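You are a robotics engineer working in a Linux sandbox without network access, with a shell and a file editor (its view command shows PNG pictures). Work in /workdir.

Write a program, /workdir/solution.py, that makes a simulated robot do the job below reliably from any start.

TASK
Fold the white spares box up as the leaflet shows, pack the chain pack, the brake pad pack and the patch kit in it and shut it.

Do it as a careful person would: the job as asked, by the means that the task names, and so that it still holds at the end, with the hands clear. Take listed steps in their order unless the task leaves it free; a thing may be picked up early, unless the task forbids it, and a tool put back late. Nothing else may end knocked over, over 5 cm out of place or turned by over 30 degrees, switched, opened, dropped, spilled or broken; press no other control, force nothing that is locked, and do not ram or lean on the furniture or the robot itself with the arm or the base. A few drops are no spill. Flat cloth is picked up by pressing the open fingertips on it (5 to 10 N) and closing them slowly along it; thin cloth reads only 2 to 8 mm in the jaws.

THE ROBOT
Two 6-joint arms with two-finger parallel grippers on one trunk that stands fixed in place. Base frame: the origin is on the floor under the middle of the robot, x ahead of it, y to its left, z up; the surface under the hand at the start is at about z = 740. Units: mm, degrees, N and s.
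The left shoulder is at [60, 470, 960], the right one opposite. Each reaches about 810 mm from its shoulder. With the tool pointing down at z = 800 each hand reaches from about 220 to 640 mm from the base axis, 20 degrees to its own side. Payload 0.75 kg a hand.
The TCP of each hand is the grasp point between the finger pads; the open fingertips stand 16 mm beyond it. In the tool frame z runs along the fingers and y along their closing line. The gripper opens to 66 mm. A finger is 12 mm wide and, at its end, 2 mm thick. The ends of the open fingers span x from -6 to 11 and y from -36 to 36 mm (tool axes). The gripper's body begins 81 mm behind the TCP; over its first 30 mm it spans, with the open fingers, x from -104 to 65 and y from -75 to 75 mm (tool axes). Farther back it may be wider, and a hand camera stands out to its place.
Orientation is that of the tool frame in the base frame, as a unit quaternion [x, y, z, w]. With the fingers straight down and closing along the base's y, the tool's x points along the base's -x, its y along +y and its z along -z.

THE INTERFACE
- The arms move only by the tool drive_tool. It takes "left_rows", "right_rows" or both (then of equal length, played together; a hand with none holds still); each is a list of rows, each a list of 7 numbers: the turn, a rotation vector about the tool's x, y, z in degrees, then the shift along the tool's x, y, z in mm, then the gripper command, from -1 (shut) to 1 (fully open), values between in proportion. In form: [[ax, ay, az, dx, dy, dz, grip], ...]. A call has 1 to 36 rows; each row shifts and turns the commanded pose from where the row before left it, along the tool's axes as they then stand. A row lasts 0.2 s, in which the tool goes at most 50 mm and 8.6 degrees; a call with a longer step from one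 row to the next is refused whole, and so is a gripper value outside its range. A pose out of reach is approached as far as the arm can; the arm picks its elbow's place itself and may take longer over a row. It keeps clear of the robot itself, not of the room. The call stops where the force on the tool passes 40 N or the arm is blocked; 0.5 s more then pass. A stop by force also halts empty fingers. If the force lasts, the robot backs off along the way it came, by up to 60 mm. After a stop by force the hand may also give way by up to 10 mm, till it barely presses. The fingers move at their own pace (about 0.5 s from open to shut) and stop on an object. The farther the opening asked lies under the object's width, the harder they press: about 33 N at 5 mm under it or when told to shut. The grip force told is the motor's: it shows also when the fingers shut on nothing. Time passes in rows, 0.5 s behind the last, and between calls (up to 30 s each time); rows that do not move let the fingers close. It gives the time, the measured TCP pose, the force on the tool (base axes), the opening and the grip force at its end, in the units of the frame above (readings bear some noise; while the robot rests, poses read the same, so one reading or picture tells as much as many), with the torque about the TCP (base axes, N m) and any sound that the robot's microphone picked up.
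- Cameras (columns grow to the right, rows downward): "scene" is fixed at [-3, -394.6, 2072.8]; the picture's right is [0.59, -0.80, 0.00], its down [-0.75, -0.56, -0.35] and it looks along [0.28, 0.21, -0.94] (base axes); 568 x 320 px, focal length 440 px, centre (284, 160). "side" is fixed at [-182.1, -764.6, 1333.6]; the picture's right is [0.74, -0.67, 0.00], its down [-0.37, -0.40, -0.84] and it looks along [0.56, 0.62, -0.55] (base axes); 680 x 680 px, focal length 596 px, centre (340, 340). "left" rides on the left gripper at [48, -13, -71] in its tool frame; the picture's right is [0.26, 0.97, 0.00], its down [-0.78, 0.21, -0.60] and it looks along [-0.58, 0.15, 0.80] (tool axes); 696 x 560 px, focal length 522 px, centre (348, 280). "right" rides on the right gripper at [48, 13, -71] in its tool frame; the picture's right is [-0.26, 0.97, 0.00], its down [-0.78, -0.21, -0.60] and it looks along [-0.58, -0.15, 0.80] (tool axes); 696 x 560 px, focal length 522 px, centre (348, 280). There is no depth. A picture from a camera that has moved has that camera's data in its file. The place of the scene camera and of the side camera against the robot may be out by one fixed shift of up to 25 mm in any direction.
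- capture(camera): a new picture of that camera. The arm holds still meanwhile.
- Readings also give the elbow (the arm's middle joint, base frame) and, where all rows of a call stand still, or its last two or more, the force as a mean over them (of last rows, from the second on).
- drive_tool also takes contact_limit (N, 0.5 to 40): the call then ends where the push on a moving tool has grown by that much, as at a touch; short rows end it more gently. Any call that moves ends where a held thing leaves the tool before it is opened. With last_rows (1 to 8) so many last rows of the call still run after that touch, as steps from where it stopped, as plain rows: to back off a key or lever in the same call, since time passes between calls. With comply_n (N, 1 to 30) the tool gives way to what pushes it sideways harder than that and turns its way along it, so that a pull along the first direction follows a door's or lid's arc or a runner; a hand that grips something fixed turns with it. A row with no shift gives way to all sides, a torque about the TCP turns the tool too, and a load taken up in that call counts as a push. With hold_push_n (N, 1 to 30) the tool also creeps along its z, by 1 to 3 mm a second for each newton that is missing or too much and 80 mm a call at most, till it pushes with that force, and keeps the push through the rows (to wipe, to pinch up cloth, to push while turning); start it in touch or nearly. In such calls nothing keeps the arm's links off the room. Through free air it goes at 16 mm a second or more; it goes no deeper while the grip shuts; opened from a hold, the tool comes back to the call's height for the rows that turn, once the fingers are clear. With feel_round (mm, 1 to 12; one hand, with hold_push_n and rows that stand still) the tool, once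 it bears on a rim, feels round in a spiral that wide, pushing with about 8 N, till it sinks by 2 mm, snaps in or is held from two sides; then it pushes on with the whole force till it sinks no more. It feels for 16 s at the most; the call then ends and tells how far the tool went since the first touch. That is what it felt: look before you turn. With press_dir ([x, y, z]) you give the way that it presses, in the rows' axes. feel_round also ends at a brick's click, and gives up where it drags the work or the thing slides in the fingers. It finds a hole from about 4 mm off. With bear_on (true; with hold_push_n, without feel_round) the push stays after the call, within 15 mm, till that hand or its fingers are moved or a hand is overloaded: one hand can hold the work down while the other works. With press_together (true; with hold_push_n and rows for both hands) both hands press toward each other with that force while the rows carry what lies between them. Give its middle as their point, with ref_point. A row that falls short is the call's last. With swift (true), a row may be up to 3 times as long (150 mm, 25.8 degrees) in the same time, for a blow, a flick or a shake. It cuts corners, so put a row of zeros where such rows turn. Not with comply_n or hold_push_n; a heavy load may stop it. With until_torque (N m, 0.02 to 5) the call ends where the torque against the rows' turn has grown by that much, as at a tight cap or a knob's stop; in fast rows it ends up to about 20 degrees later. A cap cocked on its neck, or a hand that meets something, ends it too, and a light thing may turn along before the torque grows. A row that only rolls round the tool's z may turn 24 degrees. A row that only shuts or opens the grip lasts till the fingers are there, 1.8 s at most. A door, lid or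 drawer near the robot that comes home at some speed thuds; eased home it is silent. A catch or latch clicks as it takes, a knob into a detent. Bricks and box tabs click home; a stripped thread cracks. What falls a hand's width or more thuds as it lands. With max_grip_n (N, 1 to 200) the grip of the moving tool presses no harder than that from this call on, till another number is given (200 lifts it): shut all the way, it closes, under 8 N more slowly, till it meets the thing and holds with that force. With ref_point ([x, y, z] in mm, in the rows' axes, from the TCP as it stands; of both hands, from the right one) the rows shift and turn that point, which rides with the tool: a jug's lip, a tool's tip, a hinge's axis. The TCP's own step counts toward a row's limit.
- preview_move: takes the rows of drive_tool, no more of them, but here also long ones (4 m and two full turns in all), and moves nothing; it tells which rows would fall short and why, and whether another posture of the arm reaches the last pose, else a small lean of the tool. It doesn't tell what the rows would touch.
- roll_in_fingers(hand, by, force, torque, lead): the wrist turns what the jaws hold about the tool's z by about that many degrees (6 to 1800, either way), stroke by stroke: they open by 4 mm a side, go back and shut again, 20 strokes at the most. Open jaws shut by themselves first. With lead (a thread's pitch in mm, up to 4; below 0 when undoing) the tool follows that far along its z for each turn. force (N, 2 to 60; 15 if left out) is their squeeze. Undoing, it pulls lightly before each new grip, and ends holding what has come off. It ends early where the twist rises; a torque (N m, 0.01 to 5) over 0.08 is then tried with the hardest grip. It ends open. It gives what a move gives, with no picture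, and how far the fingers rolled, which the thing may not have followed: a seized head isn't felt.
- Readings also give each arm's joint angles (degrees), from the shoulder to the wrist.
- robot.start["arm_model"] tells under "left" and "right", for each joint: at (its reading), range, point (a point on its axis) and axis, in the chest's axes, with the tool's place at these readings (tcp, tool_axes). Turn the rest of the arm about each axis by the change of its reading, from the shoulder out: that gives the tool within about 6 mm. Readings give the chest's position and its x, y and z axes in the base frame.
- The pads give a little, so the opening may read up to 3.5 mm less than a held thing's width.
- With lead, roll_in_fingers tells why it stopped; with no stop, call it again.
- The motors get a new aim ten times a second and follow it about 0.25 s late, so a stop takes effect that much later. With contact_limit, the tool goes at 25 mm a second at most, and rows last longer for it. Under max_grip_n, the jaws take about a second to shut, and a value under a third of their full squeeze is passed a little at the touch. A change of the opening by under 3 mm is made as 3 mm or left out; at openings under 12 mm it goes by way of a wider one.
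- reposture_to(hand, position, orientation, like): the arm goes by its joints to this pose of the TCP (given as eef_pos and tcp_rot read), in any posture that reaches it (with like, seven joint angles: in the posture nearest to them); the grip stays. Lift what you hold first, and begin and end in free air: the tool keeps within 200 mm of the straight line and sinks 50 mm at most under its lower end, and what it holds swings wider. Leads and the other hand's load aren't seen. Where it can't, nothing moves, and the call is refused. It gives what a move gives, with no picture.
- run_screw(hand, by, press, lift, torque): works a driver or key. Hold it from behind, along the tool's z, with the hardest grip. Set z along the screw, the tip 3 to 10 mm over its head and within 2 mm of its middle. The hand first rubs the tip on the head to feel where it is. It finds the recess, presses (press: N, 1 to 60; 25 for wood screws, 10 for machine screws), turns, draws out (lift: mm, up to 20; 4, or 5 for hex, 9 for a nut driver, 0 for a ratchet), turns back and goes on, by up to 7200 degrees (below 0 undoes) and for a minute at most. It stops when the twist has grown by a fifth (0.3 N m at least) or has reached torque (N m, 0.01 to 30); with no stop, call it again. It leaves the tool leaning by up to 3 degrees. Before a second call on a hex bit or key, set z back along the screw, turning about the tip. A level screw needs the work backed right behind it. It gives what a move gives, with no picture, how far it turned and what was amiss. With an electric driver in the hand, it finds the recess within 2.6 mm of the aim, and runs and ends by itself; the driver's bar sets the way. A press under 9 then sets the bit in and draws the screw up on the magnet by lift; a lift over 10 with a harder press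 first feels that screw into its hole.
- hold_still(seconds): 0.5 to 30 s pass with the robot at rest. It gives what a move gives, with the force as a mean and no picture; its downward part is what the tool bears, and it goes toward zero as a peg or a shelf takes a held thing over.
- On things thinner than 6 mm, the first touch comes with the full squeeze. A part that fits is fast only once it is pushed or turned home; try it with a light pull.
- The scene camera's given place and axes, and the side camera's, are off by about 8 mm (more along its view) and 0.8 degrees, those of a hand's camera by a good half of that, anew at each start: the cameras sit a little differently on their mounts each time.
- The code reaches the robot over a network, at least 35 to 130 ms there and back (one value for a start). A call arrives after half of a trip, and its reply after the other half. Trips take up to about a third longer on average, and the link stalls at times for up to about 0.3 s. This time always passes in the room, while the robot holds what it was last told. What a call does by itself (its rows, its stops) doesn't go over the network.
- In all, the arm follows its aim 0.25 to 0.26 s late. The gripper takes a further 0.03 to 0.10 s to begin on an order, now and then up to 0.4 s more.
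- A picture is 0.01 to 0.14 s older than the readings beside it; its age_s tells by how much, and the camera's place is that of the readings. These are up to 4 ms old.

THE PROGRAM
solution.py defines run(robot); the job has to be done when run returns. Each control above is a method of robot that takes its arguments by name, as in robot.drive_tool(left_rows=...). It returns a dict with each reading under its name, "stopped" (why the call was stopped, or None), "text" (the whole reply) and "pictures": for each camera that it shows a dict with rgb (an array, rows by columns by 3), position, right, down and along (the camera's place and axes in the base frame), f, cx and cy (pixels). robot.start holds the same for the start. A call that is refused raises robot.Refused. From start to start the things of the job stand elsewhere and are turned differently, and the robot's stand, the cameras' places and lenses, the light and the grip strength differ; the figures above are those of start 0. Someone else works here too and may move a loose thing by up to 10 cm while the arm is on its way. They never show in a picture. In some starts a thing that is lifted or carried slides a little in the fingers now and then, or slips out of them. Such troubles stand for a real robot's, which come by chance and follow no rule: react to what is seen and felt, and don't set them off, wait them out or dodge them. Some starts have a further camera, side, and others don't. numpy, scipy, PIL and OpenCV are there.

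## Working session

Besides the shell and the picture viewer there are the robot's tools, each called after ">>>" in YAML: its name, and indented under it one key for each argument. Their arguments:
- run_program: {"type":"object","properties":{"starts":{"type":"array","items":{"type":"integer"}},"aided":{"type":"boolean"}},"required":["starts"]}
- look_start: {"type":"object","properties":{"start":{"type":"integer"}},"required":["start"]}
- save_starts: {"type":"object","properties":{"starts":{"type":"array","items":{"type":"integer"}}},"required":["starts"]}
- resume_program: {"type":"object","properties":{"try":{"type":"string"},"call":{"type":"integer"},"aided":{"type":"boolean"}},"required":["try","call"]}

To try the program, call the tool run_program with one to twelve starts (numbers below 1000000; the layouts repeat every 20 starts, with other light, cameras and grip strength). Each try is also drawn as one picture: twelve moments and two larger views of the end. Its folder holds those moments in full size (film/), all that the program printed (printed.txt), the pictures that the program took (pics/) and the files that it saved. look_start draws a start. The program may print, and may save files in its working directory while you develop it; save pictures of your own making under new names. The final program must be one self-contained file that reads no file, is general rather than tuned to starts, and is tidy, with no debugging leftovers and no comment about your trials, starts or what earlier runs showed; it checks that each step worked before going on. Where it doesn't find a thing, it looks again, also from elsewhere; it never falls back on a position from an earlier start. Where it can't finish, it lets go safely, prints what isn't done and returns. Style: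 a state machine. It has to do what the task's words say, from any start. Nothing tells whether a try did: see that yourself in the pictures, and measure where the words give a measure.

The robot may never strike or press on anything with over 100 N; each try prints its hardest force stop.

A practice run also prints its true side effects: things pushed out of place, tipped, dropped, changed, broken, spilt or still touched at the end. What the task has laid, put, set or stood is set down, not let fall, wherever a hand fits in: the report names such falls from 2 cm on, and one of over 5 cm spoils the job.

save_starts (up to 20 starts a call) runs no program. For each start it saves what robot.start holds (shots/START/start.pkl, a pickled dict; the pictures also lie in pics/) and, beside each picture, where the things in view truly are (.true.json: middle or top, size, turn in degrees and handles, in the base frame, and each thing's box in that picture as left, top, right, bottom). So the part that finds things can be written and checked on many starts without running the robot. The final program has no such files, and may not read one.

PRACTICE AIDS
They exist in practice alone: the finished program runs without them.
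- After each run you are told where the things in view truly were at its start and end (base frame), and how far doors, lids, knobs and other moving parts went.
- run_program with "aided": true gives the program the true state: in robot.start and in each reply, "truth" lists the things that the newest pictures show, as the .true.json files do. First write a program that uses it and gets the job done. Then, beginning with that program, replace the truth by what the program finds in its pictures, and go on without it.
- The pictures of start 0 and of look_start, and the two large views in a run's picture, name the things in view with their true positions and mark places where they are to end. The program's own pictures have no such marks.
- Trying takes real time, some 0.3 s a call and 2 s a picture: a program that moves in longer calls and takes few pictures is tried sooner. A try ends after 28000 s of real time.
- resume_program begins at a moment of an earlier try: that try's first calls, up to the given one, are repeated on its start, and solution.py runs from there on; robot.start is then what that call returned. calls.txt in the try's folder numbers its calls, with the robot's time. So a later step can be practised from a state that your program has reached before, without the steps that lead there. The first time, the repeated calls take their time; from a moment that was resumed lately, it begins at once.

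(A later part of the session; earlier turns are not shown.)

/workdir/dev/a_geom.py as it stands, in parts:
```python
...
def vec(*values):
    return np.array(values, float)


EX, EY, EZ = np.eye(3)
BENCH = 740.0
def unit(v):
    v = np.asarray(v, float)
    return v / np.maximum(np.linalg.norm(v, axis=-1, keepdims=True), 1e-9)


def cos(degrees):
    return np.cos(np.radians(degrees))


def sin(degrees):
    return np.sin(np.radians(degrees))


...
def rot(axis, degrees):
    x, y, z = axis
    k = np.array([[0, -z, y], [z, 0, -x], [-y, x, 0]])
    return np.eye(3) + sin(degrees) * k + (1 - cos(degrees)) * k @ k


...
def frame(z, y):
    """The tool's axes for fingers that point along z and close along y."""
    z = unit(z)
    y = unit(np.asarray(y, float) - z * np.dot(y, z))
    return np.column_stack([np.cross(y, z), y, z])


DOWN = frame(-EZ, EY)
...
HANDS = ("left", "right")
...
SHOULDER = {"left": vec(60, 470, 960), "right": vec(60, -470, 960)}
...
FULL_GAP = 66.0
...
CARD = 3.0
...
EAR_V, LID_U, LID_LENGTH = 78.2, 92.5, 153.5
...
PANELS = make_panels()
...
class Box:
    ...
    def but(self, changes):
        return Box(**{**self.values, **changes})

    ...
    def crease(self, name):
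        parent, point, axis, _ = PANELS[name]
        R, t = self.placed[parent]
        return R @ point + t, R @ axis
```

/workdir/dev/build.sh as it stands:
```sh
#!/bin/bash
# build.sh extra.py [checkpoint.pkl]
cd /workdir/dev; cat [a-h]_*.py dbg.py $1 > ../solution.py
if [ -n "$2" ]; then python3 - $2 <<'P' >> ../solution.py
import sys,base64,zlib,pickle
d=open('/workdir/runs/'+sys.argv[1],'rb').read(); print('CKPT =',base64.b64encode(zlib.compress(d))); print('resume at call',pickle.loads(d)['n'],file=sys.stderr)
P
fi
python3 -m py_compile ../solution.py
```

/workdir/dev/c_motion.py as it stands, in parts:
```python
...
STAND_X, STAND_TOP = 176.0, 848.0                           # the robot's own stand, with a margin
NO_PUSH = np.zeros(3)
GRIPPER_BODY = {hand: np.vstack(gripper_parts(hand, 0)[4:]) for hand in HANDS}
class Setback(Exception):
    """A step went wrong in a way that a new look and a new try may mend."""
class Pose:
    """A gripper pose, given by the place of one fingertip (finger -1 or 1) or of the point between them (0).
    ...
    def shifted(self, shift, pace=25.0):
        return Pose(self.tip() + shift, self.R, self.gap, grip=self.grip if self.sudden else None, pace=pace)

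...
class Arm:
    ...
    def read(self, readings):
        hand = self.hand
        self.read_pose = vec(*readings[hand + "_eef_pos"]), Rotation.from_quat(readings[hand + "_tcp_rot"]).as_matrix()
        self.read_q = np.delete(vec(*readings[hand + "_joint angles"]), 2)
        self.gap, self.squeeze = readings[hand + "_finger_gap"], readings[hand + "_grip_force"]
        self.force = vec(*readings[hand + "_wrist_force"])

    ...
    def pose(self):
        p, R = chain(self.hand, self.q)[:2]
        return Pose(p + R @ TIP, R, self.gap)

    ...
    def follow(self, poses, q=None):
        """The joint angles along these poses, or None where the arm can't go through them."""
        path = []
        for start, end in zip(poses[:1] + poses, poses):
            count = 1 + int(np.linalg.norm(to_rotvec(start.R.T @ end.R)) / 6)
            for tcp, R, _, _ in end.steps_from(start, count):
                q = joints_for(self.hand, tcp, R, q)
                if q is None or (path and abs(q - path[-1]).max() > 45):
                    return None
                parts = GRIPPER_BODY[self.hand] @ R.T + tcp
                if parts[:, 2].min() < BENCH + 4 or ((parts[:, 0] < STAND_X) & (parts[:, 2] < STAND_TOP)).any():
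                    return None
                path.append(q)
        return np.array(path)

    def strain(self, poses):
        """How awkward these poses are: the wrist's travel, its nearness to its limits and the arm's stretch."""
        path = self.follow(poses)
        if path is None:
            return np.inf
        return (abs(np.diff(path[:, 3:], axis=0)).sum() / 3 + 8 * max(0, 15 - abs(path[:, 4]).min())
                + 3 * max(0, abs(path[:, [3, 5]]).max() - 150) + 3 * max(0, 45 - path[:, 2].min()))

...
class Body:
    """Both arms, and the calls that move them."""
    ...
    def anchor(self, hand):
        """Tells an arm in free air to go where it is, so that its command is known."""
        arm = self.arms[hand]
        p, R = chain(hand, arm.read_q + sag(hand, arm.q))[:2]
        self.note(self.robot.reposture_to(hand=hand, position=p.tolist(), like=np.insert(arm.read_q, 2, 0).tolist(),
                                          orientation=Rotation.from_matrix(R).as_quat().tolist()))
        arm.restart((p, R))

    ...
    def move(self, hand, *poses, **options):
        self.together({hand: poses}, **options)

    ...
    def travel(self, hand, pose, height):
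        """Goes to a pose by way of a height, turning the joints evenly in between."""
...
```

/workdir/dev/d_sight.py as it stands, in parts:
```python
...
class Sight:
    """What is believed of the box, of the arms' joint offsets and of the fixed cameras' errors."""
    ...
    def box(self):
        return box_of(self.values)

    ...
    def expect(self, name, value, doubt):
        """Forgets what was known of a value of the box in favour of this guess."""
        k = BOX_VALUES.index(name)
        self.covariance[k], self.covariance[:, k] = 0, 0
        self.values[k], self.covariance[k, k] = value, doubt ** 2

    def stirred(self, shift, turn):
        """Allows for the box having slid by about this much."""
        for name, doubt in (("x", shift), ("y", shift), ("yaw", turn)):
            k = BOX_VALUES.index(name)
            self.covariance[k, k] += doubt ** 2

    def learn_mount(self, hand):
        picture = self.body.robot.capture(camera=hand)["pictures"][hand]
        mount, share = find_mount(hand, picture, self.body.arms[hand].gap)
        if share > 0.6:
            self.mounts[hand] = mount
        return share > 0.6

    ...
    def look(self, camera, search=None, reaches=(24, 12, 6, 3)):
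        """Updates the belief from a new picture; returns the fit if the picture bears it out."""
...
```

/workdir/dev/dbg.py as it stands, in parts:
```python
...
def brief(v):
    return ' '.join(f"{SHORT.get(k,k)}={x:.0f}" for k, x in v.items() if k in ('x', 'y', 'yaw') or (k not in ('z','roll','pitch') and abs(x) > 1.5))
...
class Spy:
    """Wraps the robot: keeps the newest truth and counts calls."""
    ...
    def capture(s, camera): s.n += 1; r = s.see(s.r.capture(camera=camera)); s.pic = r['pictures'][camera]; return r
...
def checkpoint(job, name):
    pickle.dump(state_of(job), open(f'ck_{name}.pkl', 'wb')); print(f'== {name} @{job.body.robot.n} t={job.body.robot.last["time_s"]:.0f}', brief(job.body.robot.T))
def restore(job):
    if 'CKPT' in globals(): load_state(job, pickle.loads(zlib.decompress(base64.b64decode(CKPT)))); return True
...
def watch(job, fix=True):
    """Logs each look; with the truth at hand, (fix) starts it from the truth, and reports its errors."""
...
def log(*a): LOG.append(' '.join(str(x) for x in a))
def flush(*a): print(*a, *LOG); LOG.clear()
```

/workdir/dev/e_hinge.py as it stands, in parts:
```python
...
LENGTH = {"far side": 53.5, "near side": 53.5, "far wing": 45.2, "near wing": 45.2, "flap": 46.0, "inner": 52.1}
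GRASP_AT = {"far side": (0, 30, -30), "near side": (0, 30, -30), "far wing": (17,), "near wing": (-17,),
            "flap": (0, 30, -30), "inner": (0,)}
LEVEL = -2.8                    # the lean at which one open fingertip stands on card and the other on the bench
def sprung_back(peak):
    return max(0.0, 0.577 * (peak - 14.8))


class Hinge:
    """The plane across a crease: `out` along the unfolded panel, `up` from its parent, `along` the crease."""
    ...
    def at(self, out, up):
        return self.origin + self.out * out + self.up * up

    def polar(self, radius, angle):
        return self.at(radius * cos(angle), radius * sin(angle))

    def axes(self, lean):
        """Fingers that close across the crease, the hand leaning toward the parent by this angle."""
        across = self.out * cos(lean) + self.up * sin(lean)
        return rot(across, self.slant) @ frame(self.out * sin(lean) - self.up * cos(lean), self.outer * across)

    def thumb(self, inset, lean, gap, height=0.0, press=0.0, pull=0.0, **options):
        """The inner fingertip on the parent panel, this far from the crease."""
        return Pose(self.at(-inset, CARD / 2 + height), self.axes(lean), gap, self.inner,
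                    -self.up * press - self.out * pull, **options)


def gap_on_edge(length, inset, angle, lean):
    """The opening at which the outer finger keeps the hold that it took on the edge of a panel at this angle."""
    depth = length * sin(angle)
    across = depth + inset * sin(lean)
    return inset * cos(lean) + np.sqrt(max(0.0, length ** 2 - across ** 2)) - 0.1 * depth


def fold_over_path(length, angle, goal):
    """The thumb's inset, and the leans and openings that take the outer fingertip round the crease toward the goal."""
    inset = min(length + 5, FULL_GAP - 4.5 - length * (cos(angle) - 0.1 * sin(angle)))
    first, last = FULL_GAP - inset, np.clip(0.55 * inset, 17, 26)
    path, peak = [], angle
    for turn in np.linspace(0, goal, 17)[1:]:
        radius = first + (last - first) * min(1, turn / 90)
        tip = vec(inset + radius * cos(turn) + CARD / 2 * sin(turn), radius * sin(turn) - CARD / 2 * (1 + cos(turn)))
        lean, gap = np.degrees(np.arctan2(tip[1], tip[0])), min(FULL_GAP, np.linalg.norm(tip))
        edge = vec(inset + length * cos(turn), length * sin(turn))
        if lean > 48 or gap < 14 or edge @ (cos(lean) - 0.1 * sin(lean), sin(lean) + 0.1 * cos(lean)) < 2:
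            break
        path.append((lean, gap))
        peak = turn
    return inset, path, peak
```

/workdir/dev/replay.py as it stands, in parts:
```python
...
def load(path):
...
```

```bash
cd /workdir/dev
cat > f_folds.py <<'E'


# ---------------------------------------------------------------- folding

SAFE = BENCH + 115              # fingertips at this height pass over everything but the raised lid
STATION = vec(390, -222)        # here the right hand reaches every edge of the blank, clear of stand and leaflet


class Folds:
    """The ways of folding a crease and of moving the blank."""

    def __init__(self, body, sight):
        self.body, self.sight, self.arms = body, sight, body.arms

    def approach(self, hand, plan, ways, height=100):
        """Picks the easiest way for plan(box, *way), looks from above its first pose, and returns that way."""
        costs = []
        for toll, *way in ways:
            poses = plan(self.sight.box, *way)
            costs.append(toll + self.arms[hand].strain([poses[0].shifted(height * EZ)] + poses))
        if min(costs) == np.inf:
            raise Setback("the place is out of reach")
        way = ways[int(np.argmin(costs))][1:]
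        log(f'[{min(costs):.0f}', *way, ']') #dev
        self.body.travel(hand, plan(self.sight.box, *way)[0].shifted(height * EZ), SAFE)
        self.sight.look(hand)
        return way

    def over_crease(self, name, plan):
        ways = [(abs(along) / 3 + 4 * abs(slant), along, flip, slant)
                for along in GRASP_AT[name] for flip in (1, -1) for slant in (0, 10, -10)]
        way = self.approach("right", lambda box, *way: plan(Hinge(box, name, *way), box[name]), ways)
        return Hinge(self.sight.box, name, *way), self.sight.box[name]

    def thumb_stroke(self, name):
        """One fingertip pins the parent panel, the other nips the free edge, and the hand rolls about the first."""
        arm, work, length = self.arms["right"], self.body.work, LENGTH[name]
        top, press = 44, 24
        hinge, angle = self.over_crease(name, lambda h, _: [h.thumb(8, LEVEL, FULL_GAP), h.thumb(8, top, 40)])
        inset = min(FULL_GAP - 4.5 - gap_on_edge(length, 0, angle, 0), 11 + angle / 3)
        gap = gap_on_edge(length, inset, angle, LEVEL)
        wide = min(FULL_GAP, gap + 5 + angle / 8)
        self.sight.stirred(6, 1.5)
        self.body.move("right", hinge.thumb(inset, LEVEL, wide, 22 + length * sin(angle)), hinge.thumb(inset, LEVEL, wide, 8, pace=9))
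        work("right", hinge.thumb(inset, LEVEL, wide, pace=4), hinge.thumb(inset, LEVEL, wide, press=press),
             hinge.thumb(inset, LEVEL, gap, press=press, grip=wide), hinge.thumb(inset, LEVEL, gap, press=press, grip=gap - 14),
             max_grip_n=12)
        slid = gap - arm.gap
        log(f'{angle:.0f}:g?{gap:.0f}'); where(self, hinge, name) #dev
        leans = np.linspace(LEVEL, top, 9)[1:]
        gaps = [gap_on_edge(length, inset, angle, lean) - slid for lean in leans]
        work("right", *(hinge.thumb(inset, lean, g, press=press - lean / 7, grip=max(0, g - 9)) for lean, g in zip(leans, gaps)))
        where(self, hinge, name) #dev
        peak = top + np.degrees(np.arcsin(min(1, (inset - slid) * sin(top) / length + sin(angle))))
        held = arm.squeeze > 5 or angle > 20
        self.sight.expect(name, max(angle, sprung_back(peak)) if held else angle + 4, 8)
        work("right", hinge.thumb(inset, top, arm.gap, press=5, grip=arm.gap),
             *(hinge.thumb(inset, top - 10 * t, arm.gap + (FULL_GAP - arm.gap) * t, press=4) for t in (0.25, 0.5, 0.75, 1, 1)),
             hinge.thumb(inset, top - 15, FULL_GAP, 15), hinge.thumb(inset, 5, FULL_GAP, 60), max_grip_n=200)

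    def fold_over(self, name, goal):
        """One fingertip pins the parent panel while the other goes round the crease, behind the raised panel."""
        def plan(hinge, angle):
            inset, path, _ = fold_over_path(LENGTH[name], angle, goal)
            return [hinge.thumb(inset, lean, gap, press=16) for lean, gap in [(0, FULL_GAP)] + path]
        hinge, angle = self.over_crease(name, plan)
        inset, path, peak = fold_over_path(LENGTH[name], angle, goal)
        poses = plan(hinge, angle)
        self.sight.stirred(6, 1.5)
        self.sight.expect(name, max(angle, sprung_back(peak - 6)), 8)
        self.body.move("right", hinge.thumb(inset, 0, FULL_GAP, 60), hinge.thumb(inset, 0, FULL_GAP, 8, pace=12))
        self.body.work("right", hinge.thumb(inset, 0, FULL_GAP, pace=4), *poses, poses[-1], max_grip_n=200)
        log(f'a{inset:.0f} pk{peak:.0f}'); where(self, hinge, name) #dev
        self.body.work("right", *(hinge.thumb(inset, lean, gap, press=8) for lean, gap in path[-2:5:-2]),
                       hinge.thumb(inset, 15, FULL_GAP, press=4), hinge.thumb(inset, 5, FULL_GAP, 60))

    def pinch_and_lean(self, name, goal, lift=-4.0):
        """Takes a raised panel by its faces and swings it about its crease."""
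        radius = 22

        def held(hinge, angle, gap=0.0, sink=0.0, **options):
            return Pose(hinge.polar(radius, angle) + sink * EZ, hinge.axes(angle - 90), gap, **options)

        def plan(hinge, angle):
            lean = np.clip(angle - 62, -30, 0)
            tip = hinge.at(LENGTH[name] * cos(angle) + 9 + (LENGTH[name] * sin(angle) - 19) * np.tan(np.radians(lean)), 19)
            return [Pose(tip, hinge.axes(lean), 50, hinge.outer), held(hinge, lean + 90, pace=5),
                    held(hinge, lean + 90, sink=-2, grip=0)] + [
                held(hinge, a, sink=lift * min(1, (a - lean - 90) / 40), grip=0, pace=14) for a in np.linspace(lean + 95, goal, 6)]
        hinge, angle = self.over_crease(name, plan)
        poses = plan(hinge, angle)
        self.sight.stirred(8, 2.5)
        self.body.move("right", poses[0].shifted(-55 * poses[0].R[:, 2]), poses[0].shifted(0, 12))
        self.body.work("right", *poses[1:3], max_grip_n=200)
        where(self, hinge, name) #dev
        if not 0.8 < self.arms["right"].gap < 6:
            raise Setback(f"the {name} is not between the fingers")
        self.body.work("right", *poses[3:])
        where(self, hinge, name) #dev
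        rest = sprung_back(goal)
        self.sight.expect(name, rest, 8)
        self.body.work("right", *(held(hinge, a, grip=0, pace=14) for a in np.linspace(goal, rest + 5, 4)),
                       held(hinge, rest + 5, grip=24))
        self.body.move("right", held(hinge, rest + 5, 24).shifted(-60 * hinge.axes(rest - 85)[:, 2]))

    def shove(self, target, spot=(0, 0)):
        """Drags the blank to a place by pressing on its base."""
        def plan(box, spin):
            R, start = rot(EZ, spin) @ DOWN, box.at(*spot, CARD)
            shift = np.r_[target - box.origin[:2], 0]
            drag = 6 * unit(shift)
            return [Pose(start, R, 0), Pose(start, R, 0, push=-12 * EZ), Pose(start + shift, R, 0, push=drag - 12 * EZ, pace=12),
                    Pose(start + shift, R, 0, push=-3 * EZ)]
        poses = plan(self.sight.box, *self.approach("right", plan, [(abs(s) / 10, s) for s in (0, 90, -90)]))
        self.body.move("right", poses[0].shifted(10 * EZ))
        self.body.work("right", poses[0].shifted(0, 5), *poses[1:])
        for name, value in zip("xy", target):
            self.sight.expect(name, value, 6)
        self.sight.stirred(0, 2)
        self.body.move("right", poses[-1].shifted(70 * EZ))
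E
cat >> dbg.py <<'E'
def where(self, H, name):
    arm = self.arms['right']; d = arm.pose().tip(H.inner) - H.origin
    log(f"{self.body.robot.T.get(name, -1):.0f}/g{arm.gap:.0f}/N{arm.squeeze:.0f}/A{d@H.out:.0f}/F{arm.force[2]:.0f}")
E
cat > y0.py <<'E'
class Job:
    def __init__(s, robot):
        s.body = Body(robot); s.sight = Sight(s.body); s.arms = s.body.arms; s.folds = Folds(s.body, s.sight)
    def survey(job):
        S, body = job.sight, job.body
        S.look('scene',(200,180,12),(6,3,2)); [S.learn_mount(h) for h in HANDS]; S.look('right',(56,9,8),(32,16,8,4,3))
        [body.anchor(h) for h in HANDS]
        body.move('left',Pose(vec(330,230,960),DOWN,66))
        for u,v,spin in ((20,60,90),(20,-120,-80),(-40,0,0)):
            body.travel('right',Pose(S.box.at(u,v,170),rot(EZ,spin)@DOWN,66),900)
            S.look('right',(24,4,6))
def attempt(job,f,*a):
    r=job.body.robot; body=job.body
    try: f(*a)
    except Setback as e:
        log('!!',str(e)[:70])
        for h in HANDS:
            p=body.arms[h].pose()
            if p.tip()[2]<830:
                p=Pose(p.tip(),p.R,p.gap,grip=min(66,p.gap+15)); body.work(h,p,p.shifted(-p.R[:,2]*50),max_grip_n=200); body.anchor(h)
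        job.sight.stirred(10,2)
    flush(f.__name__[:5],a[0],'->',r.T.get(a[0]) if isinstance(a[0],str) else brief(r.T))
def recentre(job,target=STATION,tol=12):
    T=job.body.robot.T
    if np.hypot(T['x']-target[0],T['y']-target[1])>tol: attempt(job,job.folds.shove,target)
E
cat y0.py > y1.py; cat >> y1.py <<'E'
def run(robot):
    job=Job(Spy(robot)); watch(job); r=job.body.robot; F=job.folds
    if not restore(job): job.survey(); checkpoint(job,'survey')
    for name,goal in (('far side',140),('near side',140),('far wing',178),('flap',178),('near wing',178)):
        recentre(job)
        for k in range(6):
            if r.T[name]<40: attempt(job,F.thumb_stroke,name)
        if 'side' in name: attempt(job,F.pinch_and_lean,name,goal)
        else:
            for k in range(3):
                if 35<r.T[name]<sprung_back(goal)-5: attempt(job,F.fold_over,name,goal)
        checkpoint(job,name.replace(' ','_'))
E
./build.sh y1.py 027_start3/ck_survey.pkl
```

```text
resume at call 13
```

>>> resume_program:
  try: "027_start3"
  call: 13
  aided: true

```text
start 3: the program ran to its end; ended at 279 s after 101 calls; force stops 0; side effects: none; picture: runs/031_start3/film.png
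truly, at the start (base frame, mm): white spares box middle [412.0, -222.0, 741.0], turned 174.0 degrees; chain pack middle [454.0, 134.0, 759.0], turned -82.0 degrees; white spares box inside top [411.0, -224.0, 743.0], turned 174.0 degrees; brake pad pack middle [366.0, 124.0, 758.0], turned -86.0 degrees; patch kit middle [282.0, 115.0, 758.0], turned -89.0 degrees; spares board middle [366.0, 124.0, 744.0], turned -84.0 degrees; white spares box inner wall middle [430.0, -55.0, 741.0], turned to -0.0 degrees (shut 90.0, open 0.0); white spares box wall top middle [426.0, -85.0, 741.0], turned to -0.0 degrees (shut 90.0, open 0.0); white spares box right front ear middle [301.0, -102.0, 741.0], turned to -0.0 degrees (shut 90.0, open 0.0); white spares box front wall middle [423.0, -114.0, 741.0], turned to -0.0 degrees (shut 90.0, open 0.0); white spares box right side middle [289.0, -209.0, 741.0], turned to 0.0 degrees (shut 90.0, open 0.0); white spares box back wall middle [400.0, -330.0, 741.0], turned to -0.0 degrees (shut 90.0, open 0.0); white spares box right back ear middle [278.0, -316.0, 741.0], turned to 0.0 degrees (shut 90.0, open 0.0); white spares box left side middle [534.0, -235.0, 741.0], turned to 0.0 degrees (shut 90.0, open 0.0); white spares box left front ear middle [545.0, -128.0, 741.0], turned to -0.0 degrees (shut 90.0, open 0.0); white spares box left back ear middle [522.0, -342.0, 741.0], turned to 0.0 degrees (shut 90.0, open 0.0)
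truly, at the end (base frame, mm): white spares box middle [387.0, -213.0, 742.0], turned 166.0 degrees; chain pack middle [454.0, 134.0, 759.0], turned -82.0 degrees; white spares box inside top [387.0, -214.0, 743.0], turned 166.0 degrees; brake pad pack middle [366.0, 124.0, 758.0], turned -86.0 degrees; patch kit middle [282.0, 115.0, 758.0], turned -89.0 degrees; white spares box lid flap middle [318.0, -491.0, 764.0], turned to 91.1 degrees (shut 90.0, open 0.0); white spares box lid middle [336.0, -418.0, 741.0], turned to 0.0 degrees (shut 90.0, open 0.0); white spares box left lid wing middle [443.0, -448.0, 749.0], turned to 21.5 degrees (shut 90.0, open 0.0); white spares box right lid wing middle [226.0, -394.0, 742.0], turned to 0.1 degrees (shut 90.0, open 0.0); white spares box back wall middle [361.0, -318.0, 742.0], turned to -0.0 degrees (shut 90.0, open 0.0); white spares box left back ear middle [464.0, -342.0, 766.0], turned to -0.9 degrees (shut 90.0, open 0.0); white spares box right back ear middle [249.0, -289.0, 759.0], turned to 0.0 degrees (shut 90.0, open 0.0); spares board middle [366.0, 124.0, 744.0], turned -84.0 degrees; white spares box left side middle [489.0, -238.0, 767.0], turned to 71.1 degrees (shut 90.0, open 0.0); white spares box right side middle [274.0, -185.0, 759.0], turned to 42.1 degrees (shut 90.0, open 0.0); white spares box inner wall middle [428.0, -50.0, 742.0], turned to -0.0 degrees (shut 90.0, open 0.0)
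truly, parts that move: white spares box inner wall turns from 90 (shut) to 0 (open) degrees: -0 at the start, -0 to -0 on the way, -0 at the end; white spares box wall top turns from 90 (shut) to 0 (open) degrees: -0 at the start, -0 to -0 on the way, -0 at the end; white spares box right front ear turns from 90 (shut) to 0 (open) degrees: -0 at the start, -0 to -0 on the way, 0 at the end; white spares box front wall turns from 90 (shut) to 0 (open) degrees: -0 at the start, -0 to 0.1 on the way, 0 at the end; white spares box right side turns from 90 (shut) to 0 (open) degrees: 0 at the start, 0 to 84.6 on the way, 42.1 at the end; white spares box back wall turns from 90 (shut) to 0 (open) degrees: -0 at the start, -0.1 to -0 on the way, -0 at the end; white spares box right back ear turns from 90 (shut) to 0 (open) degrees: 0 at the start, 0 to 0.1 on the way, 0 at the end; white spares box left side turns from 90 (shut) to 0 (open) degrees: 0 at the start, 0 to 139.4 on the way, 71.1 at the end
shove [ 390. -222.] -> x=390 y=-224 yaw=-5 [6 0 ] <15r NOFIT >
thumb far side -> 3.7 [82 0 -1 0 ] -0:g?61 0/g59/N10/A-7/F14 4/g49/N0/A-7/F20
thumb far side -> 22.5 [84 0 -1 0 ] 3:g?62 4/g60/N10/A-8/F17 51/g50/N7/A-3/F18
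thumb far side -> 40.4 [83 0 -1 0 ] 22:g?62 23/g60/N9/A-14/F18 81/g46/N10/A-11/F20
pinch far side -> 71.7 [128 0 -1 0 ] 58/g3/N33/A7/F14 139/g2/N34/A-18/F20
== far_side @43 t=96 x=375 y=-218 yaw=-6 FS=72
shove [ 390. -222.] -> x=401 y=-213 yaw=-7 FS=71 [7 0 ] <45r NOFIT >
thumb near side -> 22.7 [47 0 1 0 ] -0:g?61 0/g59/N9/A-5/F28 51/g53/N8/A-3/F22
thumb near side -> 42.7 [46 0 1 0 ] 22:g?62 23/g61/N10/A-13/F28 85/g46/N7/A-11/F20
pinch near side -> 42.7 !! the place is out of reach
== near_side @62 t=143 x=410 y=-213 yaw=-8 NS=43 FS=71
shove [ 390. -222.] -> x=392 y=-225 yaw=-7 NS=42 FS=71 [6 0 ] <64r NOFIT >
thumb far wing -> 5.5 [151 17 -1 -10 ] -0:g?56 0/g55/N9/A-9/F18 6/g41/N0/A-8/F18
thumb far wing -> 27.9 [152 17 -1 -10 ] 6:g?57 6/g57/N10/A-12/F24 61/g47/N7/A-6/F21
thumb far wing -> 57.0 [152 17 -1 -10 ] 29:g?59 28/g58/N10/A-20/F18 112/g28/N0/A-16/F20
fold_ far wing -> 21.5 [146 17 -1 -10 ] a41 pk156 21/g22/N0/A-37/F11
== far_wing @90 t=217 x=384 y=-215 yaw=-13 NS=42 FS=71 FW=22
thumb flap -> 25.1 [62 0 -1 0 ] -0:g?57 0/g55/N10/A-8/F37 56/g49/N7/A-8/F31
thumb flap -> 54.3 [63 0 -1 0 ] 25:g?59 25/g54/N10/A-14/F28 108/g28/N0/A-16/F19
fold_ flap -> 77.8 [49 0 -1 0 ] a38 pk156 152/g21/N0/A-36/F10
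fold_ flap -> 91.1 [72 0 -1 0 ] a51 pk178 172/g25/N0/A-49/F15
== flap @112 t=277 x=387 y=-213 yaw=-14 NS=42 FS=71 FW=22 flap=91
thumb near wing -> 0.1 !! the place is out of reach
thumb near wing -> 0.1 !! the place is out of reach
thumb near wing -> 0.1 !! the place is out of reach
thumb near wing -> 0.1 !! the place is out of reach
thumb near wing -> 0.1 !! the place is out of reach
thumb near wing -> 0.1 !! the place is out of reach
== near_wing @114 t=279 x=387 y=-213 yaw=-14 NS=42 FS=71 FW=22 flap=91
```

```bash
cd /workdir/dev; python3 - <<'E'
s=open('e_hinge.py').read()
s=s.replace("inset = min(length + 5, FULL_GAP - 4.5 - length * (cos(angle) - 0.1 * sin(angle)))","inset = min(length + 5, FULL_GAP - 5.5 - length * (cos(angle) - 0.1 * sin(angle)))")
s+='''

def pinch(box, panel, spot, toward, flip, gap=0.0, sink=0.0, **options):
    """A finger on each face of a panel, their tips at a spot of the flat blank and pointing `toward` in its plane."""
    R = box.placed[panel][0]
    return Pose(box.at(*spot, CARD / 2, panel) - sink * EZ, frame(R @ vec(*toward, 0), flip * R[:, 2]), gap, **options)


def backed_off(pose, distance, pace=25.0):
    return pose.shifted(-distance * pose.R[:, 2], pace)


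def leaning(hand, tip, tilt, spin=0.0):
    """Fingers that point down and, by this tilt, away from the hand's shoulder."""
    away = unit((tip - SHOULDER[hand]) * (1, 1, 0))
    return frame(away * sin(tilt) - EZ * cos(tilt), np.cross(EZ, away)) @ rot(EZ, spin)
'''
open('e_hinge.py','w').write(s)
s=open('f_folds.py').read()
s=s.replace('''self.body.move("right", hinge.thumb(inset, LEVEL, wide, 22 + length * sin(angle)), hinge.thumb(inset, LEVEL, wide, 8, pace=9))''',
'''self.body.move("right", hinge.thumb(inset - angle / 5, LEVEL, wide, 22 + length * sin(angle)),
                       hinge.thumb(inset - angle / 5, LEVEL, wide, 12, pace=12), hinge.thumb(inset, LEVEL, wide, 7, pace=6))''')
s=s.replace('''self.body.move("right", hinge.thumb(inset, 0, FULL_GAP, 60), hinge.thumb(inset, 0, FULL_GAP, 8, pace=12))''',
'''self.body.move("right", hinge.thumb(inset - 8, 0, FULL_GAP, 60), hinge.thumb(inset - 8, 0, FULL_GAP, 15, pace=15),
                       hinge.thumb(inset, 0, FULL_GAP, 7, pace=6))''')
s=s.replace('''        self.body.move("right", poses[0].shifted(-55 * poses[0].R[:, 2]), poses[0].shifted(0, 12))''','''        self.body.move("right", backed_off(poses[0], 55), backed_off(poses[0], 0, 12))''')
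s=s.replace('''        self.body.move("right", held(hinge, rest + 5, 24).shifted(-60 * hinge.axes(rest - 85)[:, 2]))''','''        self.body.move("right", backed_off(held(hinge, rest + 5, 24), 60))''')
s+='''
    def take(self, hand, pose, shut):
        """Slides the open fingers onto a panel and shuts them."""
        self.body.move(hand, backed_off(pose, 45), backed_off(pose, 0, 12))
        self.body.work(hand, Pose(shut.tip(), shut.R, 14, pace=6), Pose(shut.tip(), shut.R, 14, grip=0), max_grip_n=200)
        self.arms[hand].aim = shut
        log(f'g{self.arms[hand].gap:.1f}') #dev
        if not 0.8 < self.arms[hand].gap < 7:
            raise Setback("the card is not between the fingers")

    def let_go(self, hand, pose, gap=20):
        self.body.work(hand, pose, Pose(pose.tip(), pose.R, gap, grip=gap))
        self.body.move(hand, backed_off(Pose(pose.tip(), pose.R, gap), 55))

    def carry(self, x, y, yaw):
        """Moves the box on the bench by one of its side walls."""
        def plan(box, s, along, flip, slant):
            name = "far side" if s > 0 else "near side"
            def hold(box, **options):
                return pinch(box, name, (s * 126, along), (-s * cos(slant), sin(slant)), flip, **options)
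            held = box.but({name: max(box[name], 80)})
            there = held.but({"x": x, "y": y, "yaw": yaw})
            return [hold(box.but({name: (box[name] + held[name]) / 2}), gap=32), hold(held, grip=0), hold(there, grip=0, pace=12)]
        ways = [(abs(slant) + abs(along) / 4 + 20 * (along > 0), s, along, flip, slant) for s in (1, -1) for along in (-40, 0, 40)
                for flip in (1, -1) for slant in (0, 15, 30) if self.sight.box["far side" if s > 0 else "near side"] > 55]
        way = self.approach("right", plan, ways)
        beside, held, there = plan(self.sight.box, *way)
        self.sight.stirred(6, 2)
        self.take("right", beside, held)
        for name, value, doubt in (("x", x, 5), ("y", y, 5), ("yaw", yaw, 2.5)):
            self.sight.expect(name, value, doubt)
        self.let_go("right", there, 30)

    def hold_down(self, hand, spot, panel="base", force=12, tilts=(0, 10, 20, 30)):
        """Leaves a hand's shut fingertips pressing on a flat panel."""
        def plan(box, tilt, spin):
            tip = box.at(*spot, CARD, panel)
            return [Pose(tip, leaning(hand, tip, tilt, spin), 0)]
        way = self.approach(hand, plan, [(k * 10 + abs(spin) / 3, tilt, spin) for k, tilt in enumerate(tilts) for spin in (0, 90, -90)])
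        pose, = plan(self.sight.box, *way)
        self.body.move(hand, pose.shifted(12 * EZ))
        self.body.work(hand, pose.shifted(0, 5), Pose(pose.tip(), pose.R, 0, push=-force * EZ))

    def lift_off(self, hand, height=70):
        self.body.move(hand, self.arms[hand].aim.shifted(height * EZ))

    def fold_ear(self, name):
        """Takes an ear by its top edge and turns it well past the right angle, since it springs back."""
        side, goal = PANELS[name][0], 150
        s, t = (1 if "far" in name else -1), (1 if "front" in name else -1)

        def plan(box, upright, flip):
            def hold(wall, angle, **options):
                return pinch(box.but({side: wall, name: angle}), name, (s * 137, t * (EAR_V + 33)), (-s, 0), flip, **options)
            wall = max(upright, box[side])
            return [hold((box[side] + wall) / 2, box[name], gap=30)] + [
                hold(wall, angle, grip=0, pace=20) for angle in np.r_[np.linspace(box[name], goal, 9), 125, 100, 84]]
        way = self.approach("right", plan, [(abs(upright - 76), upright, flip) for upright in (70, 78, 86) for flip in (1, -1)])
        beside, *held = plan(self.sight.box, *way)
        self.sight.stirred(2, 0.7)
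        self.take("right", beside, held[0])
        self.sight.expect(name, sprung_back(goal - 8), 9)
        self.body.work("right", *held[1:-3])
        log(f'{self.body.robot.T[name]:.0f} g{self.arms["right"].gap:.1f}') #dev
        self.body.work("right", *held[-3:-1])
        self.let_go("right", held[-1])
'''
open('f_folds.py','w').write(s)
s=open('c_motion.py').read()
s=s.replace('''                if parts[:, 2].min() < BENCH + 4 or ((parts[:, 0] < STAND_X) & (parts[:, 2] < STAND_TOP)).any():''','''                floor = np.where(parts[:, 0] < STAND_X, STAND_TOP, np.where(parts[:, 1] > BOARD_Y, PACK_TOP + 6, BENCH + 4))
                if (parts[:, 2] < floor).any():''')
s=s.replace('''NO_PUSH =''','''BOARD_Y, PACK_TOP = -15.0, 769.0                            # the packs lie to the left of this
NO_PUSH =''')
open('c_motion.py','w').write(s)
s=open('y0.py').read()
s=s.replace("        body.move('left',Pose(vec(330,230,960),DOWN,66))\n","""        for u,v,spin in ((0,190,0),(-40,200,70),(0,200,-60)):
            tip=S.box.at(u,v,150); body.travel('left',Pose(tip,leaning('left',tip,22,spin),66),890); S.look('left',(24,4,6))
        body.travel('left',PARK,900)
""")
s="PARK=Pose(vec(300,250,950),DOWN,66)\n"+s
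s=s.replace("""    if np.hypot(T['x']-target[0],T['y']-target[1])>tol: attempt(job,job.folds.shove,target)""","""    off=np.hypot(T['x']-target[0],T['y']-target[1])>tol
    if max(T['far side'],T['near side'])>55:
        if off or abs(T['yaw']-yaw)>5: attempt(job,job.folds.carry,*target,yaw)
    elif off: attempt(job,job.folds.shove,target)""").replace("tol=12):","tol=12,yaw=0):")
open('y0.py','w').write(s)
E
cat y0.py > y1.py; cat >> y1.py <<'E'
def run(robot):
    job=Job(Spy(robot)); watch(job); r=job.body.robot; F=job.folds
    if not restore(job): job.survey(); checkpoint(job,'survey')
    for name in ('far side','near side'):
        recentre(job,vec(392 if 'far' in name else 400,-222))
        for k in range(6):
            if r.T[name]<48: attempt(job,F.thumb_stroke,name)
        attempt(job,F.pinch_and_lean,name,142)
    recentre(job,vec(400,-222))
    checkpoint(job,'sides')
    attempt(job,F.hold_down,'left',(0,172),'inner',12,(30,20))
    for name in ('far front ear','near front ear','near back ear','far back ear'): attempt(job,F.fold_ear,name)
    F.lift_off('left'); job.body.travel('left',PARK,900); r.capture(camera='side')
    checkpoint(job,'ears')
E
./build.sh y1.py
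```

```text
(no output)
```

>>> run_program:
  starts: [0]
  aided: true

```text
start 0: the program ran to its end; ended at 292 s after 128 calls; force stops 0; side effects: none; picture: runs/032_start0/film.png
truly, at the start (base frame, mm): white spares box middle [374.0, -262.0, 741.0], turned -176.0 degrees; chain pack middle [496.0, 101.0, 759.0], turned -104.0 degrees; white spares box inside top [374.0, -264.0, 743.0], turned -176.0 degrees; brake pad pack middle [411.0, 125.0, 758.0], turned -108.0 degrees; patch kit middle [329.0, 148.0, 758.0], turned -111.0 degrees; spares board middle [411.0, 125.0, 744.0], turned -106.0 degrees; white spares box front wall middle [367.0, -154.0, 741.0], turned to -0.0 degrees (shut 90.0, open 0.0); white spares box left side middle [497.0, -254.0, 741.0], turned to 0.0 degrees (shut 90.0, open 0.0); white spares box back wall middle [381.0, -370.0, 741.0], turned to -0.0 degrees (shut 90.0, open 0.0); white spares box right side middle [251.0, -271.0, 741.0], turned to 0.0 degrees (shut 90.0, open 0.0); white spares box wall top middle [365.0, -124.0, 741.0], turned to -0.0 degrees (shut 90.0, open 0.0); white spares box inner wall middle [363.0, -95.0, 741.0], turned to -0.0 degrees (shut 90.0, open 0.0); white spares box left front ear middle [489.0, -146.0, 741.0], turned to -0.0 degrees (shut 90.0, open 0.0); white spares box left back ear middle [504.0, -361.0, 741.0], turned to 0.0 degrees (shut 90.0, open 0.0); white spares box right front ear middle [244.0, -163.0, 741.0], turned to -0.0 degrees (shut 90.0, open 0.0); white spares box right back ear middle [259.0, -378.0, 741.0], turned to 0.0 degrees (shut 90.0, open 0.0)
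truly, at the end (base frame, mm): white spares box middle [406.0, -217.0, 742.0], turned 176.0 degrees; chain pack middle [496.0, 101.0, 759.0], turned -104.0 degrees; white spares box inside top [406.0, -218.0, 743.0], turned 176.0 degrees; brake pad pack middle [411.0, 125.0, 758.0], turned -108.0 degrees; patch kit middle [329.0, 148.0, 758.0], turned -111.0 degrees; white spares box left back ear middle [477.0, -307.0, 775.0], turned to 74.5 degrees (shut 90.0, open 0.0); white spares box left side middle [510.0, -223.0, 767.0], turned to 74.0 degrees (shut 90.0, open 0.0); white spares box back wall middle [399.0, -325.0, 742.0], turned to -0.1 degrees (shut 90.0, open 0.0); white spares box left lid wing middle [505.0, -438.0, 742.0], turned to 0.1 degrees (shut 90.0, open 0.0); white spares box right back ear middle [325.0, -298.0, 774.0], turned to 74.2 degrees (shut 90.0, open 0.0); white spares box lid middle [393.0, -427.0, 741.0], turned to 0.1 degrees (shut 90.0, open 0.0); white spares box left front ear middle [517.0, -116.0, 767.0], turned to -1.2 degrees (shut 90.0, open 0.0); box leaflet middle [695.0, -226.0, 873.0], turned -89.0 degrees; white spares box right side middle [303.0, -210.0, 767.0], turned to 75.6 degrees (shut 90.0, open 0.0); white spares box front wall middle [413.0, -108.0, 742.0], turned to 0.6 degrees (shut 90.0, open 0.0); white spares box right front ear middle [336.0, -126.0, 774.0], turned to 74.8 degrees (shut 90.0, open 0.0)
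truly, parts that move: white spares box front wall turns from 90 (shut) to 0 (open) degrees: -0 at the start, -0 to 0.9 on the way, 0.6 at the end; white spares box left side turns from 90 (shut) to 0 (open) degrees: 0 at the start, 0 to 138.5 on the way, 74 at the end; white spares box back wall turns from 90 (shut) to 0 (open) degrees: -0 at the start, -1 to 0.5 on the way, -0.1 at the end; white spares box right side turns from 90 (shut) to 0 (open) degrees: 0 at the start, 0 to 139.7 on the way, 75.6 at the end; white spares box wall top turns from 90 (shut) to 0 (open) degrees: -0 at the start, -0 to 0.1 on the way, -0 at the end; white spares box inner wall turns from 90 (shut) to 0 (open) degrees: -0 at the start, -0 to -0 on the way, 0 at the end; white spares box left front ear turns from 90 (shut) to 0 (open) degrees: -0 at the start, -2.9 to -0 on the way, -1.2 at the end; white spares box left back ear turns from 90 (shut) to 0 (open) degrees: 0 at the start, -2.9 to 146.2 on the way, 74.5 at the end
== survey @19 t=38 x=374 y=-262 yaw=4
shove [ 392. -222.] -> x=392 y=-225 yaw=4 [8 0 ] <21r NOFIT >
thumb far side -> 0.1 [92 0 -1 0 ] -0:g?61 0/g60/N9/A-8/F17 0/g47/N0/A-8/F18
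thumb far side -> 3.8 [92 0 -1 0 ] -0:g?61 0/g61/N10/A-8/F19 4/g48/N0/A-8/F20
thumb far side -> 20.7 [92 0 -1 0 ] 4:g?62 4/g60/N10/A-8/F18 48/g49/N6/A-3/F15
thumb far side -> 36.4 [92 0 -1 0 ] 21:g?62 21/g61/N10/A-14/F20 77/g47/N8/A-10/F17
thumb far side -> 67.3 [93 0 -1 0 ] 36:g?62 50/g50/N5/A-20/F22 132/g16/N0/A-21/F20
pinch far side -> 73.8 [123 0 -1 0 ] 90/g2/N33/A1/F5 138/g2/N33/A-13/F10
carry 400.0 -> x=391 y=-224 yaw=1 FS=74 [10 1 0 -1 0 ] g1.8
thumb near side -> 22.3 [45 0 1 0 ] -0:g?61 0/g60/N10/A-7/F24 50/g53/N8/A-3/F23
thumb near side -> 45.1 [45 0 1 0 ] 22:g?62 23/g59/N10/A-13/F25 90/g43/N0/A-12/F21
thumb near side -> 71.9 [45 0 1 0 ] 45:g?61 58/g49/N4/A-25/F20 140/g16/N9/A-25/F34
pinch near side -> 75.2 [61 0 1 0 ] 89/g2/N32/A-2/F2 139/g2/N32/A-18/F9
== sides @93 t=220 x=404 y=-225 yaw=-1 FS=73 NS=75
hold_ left -> None [4 30 0 ]
fold_ far front ear -> -1.2 !! the place is out of reach
fold_ near front ear -> 75.0 [88 78 -1 ] g1.8 148 g1.8
fold_ near back ear -> 74.4 [99 78 1 ] g1.8 146 g1.8
fold_ far back ear -> 74.5 [88 78 1 ] g1.8 146 g1.8
== ears @128 t=292 x=406 y=-217 yaw=-4 FS=74 NS=76 FBE=74 NFE=75 NBE=74
```

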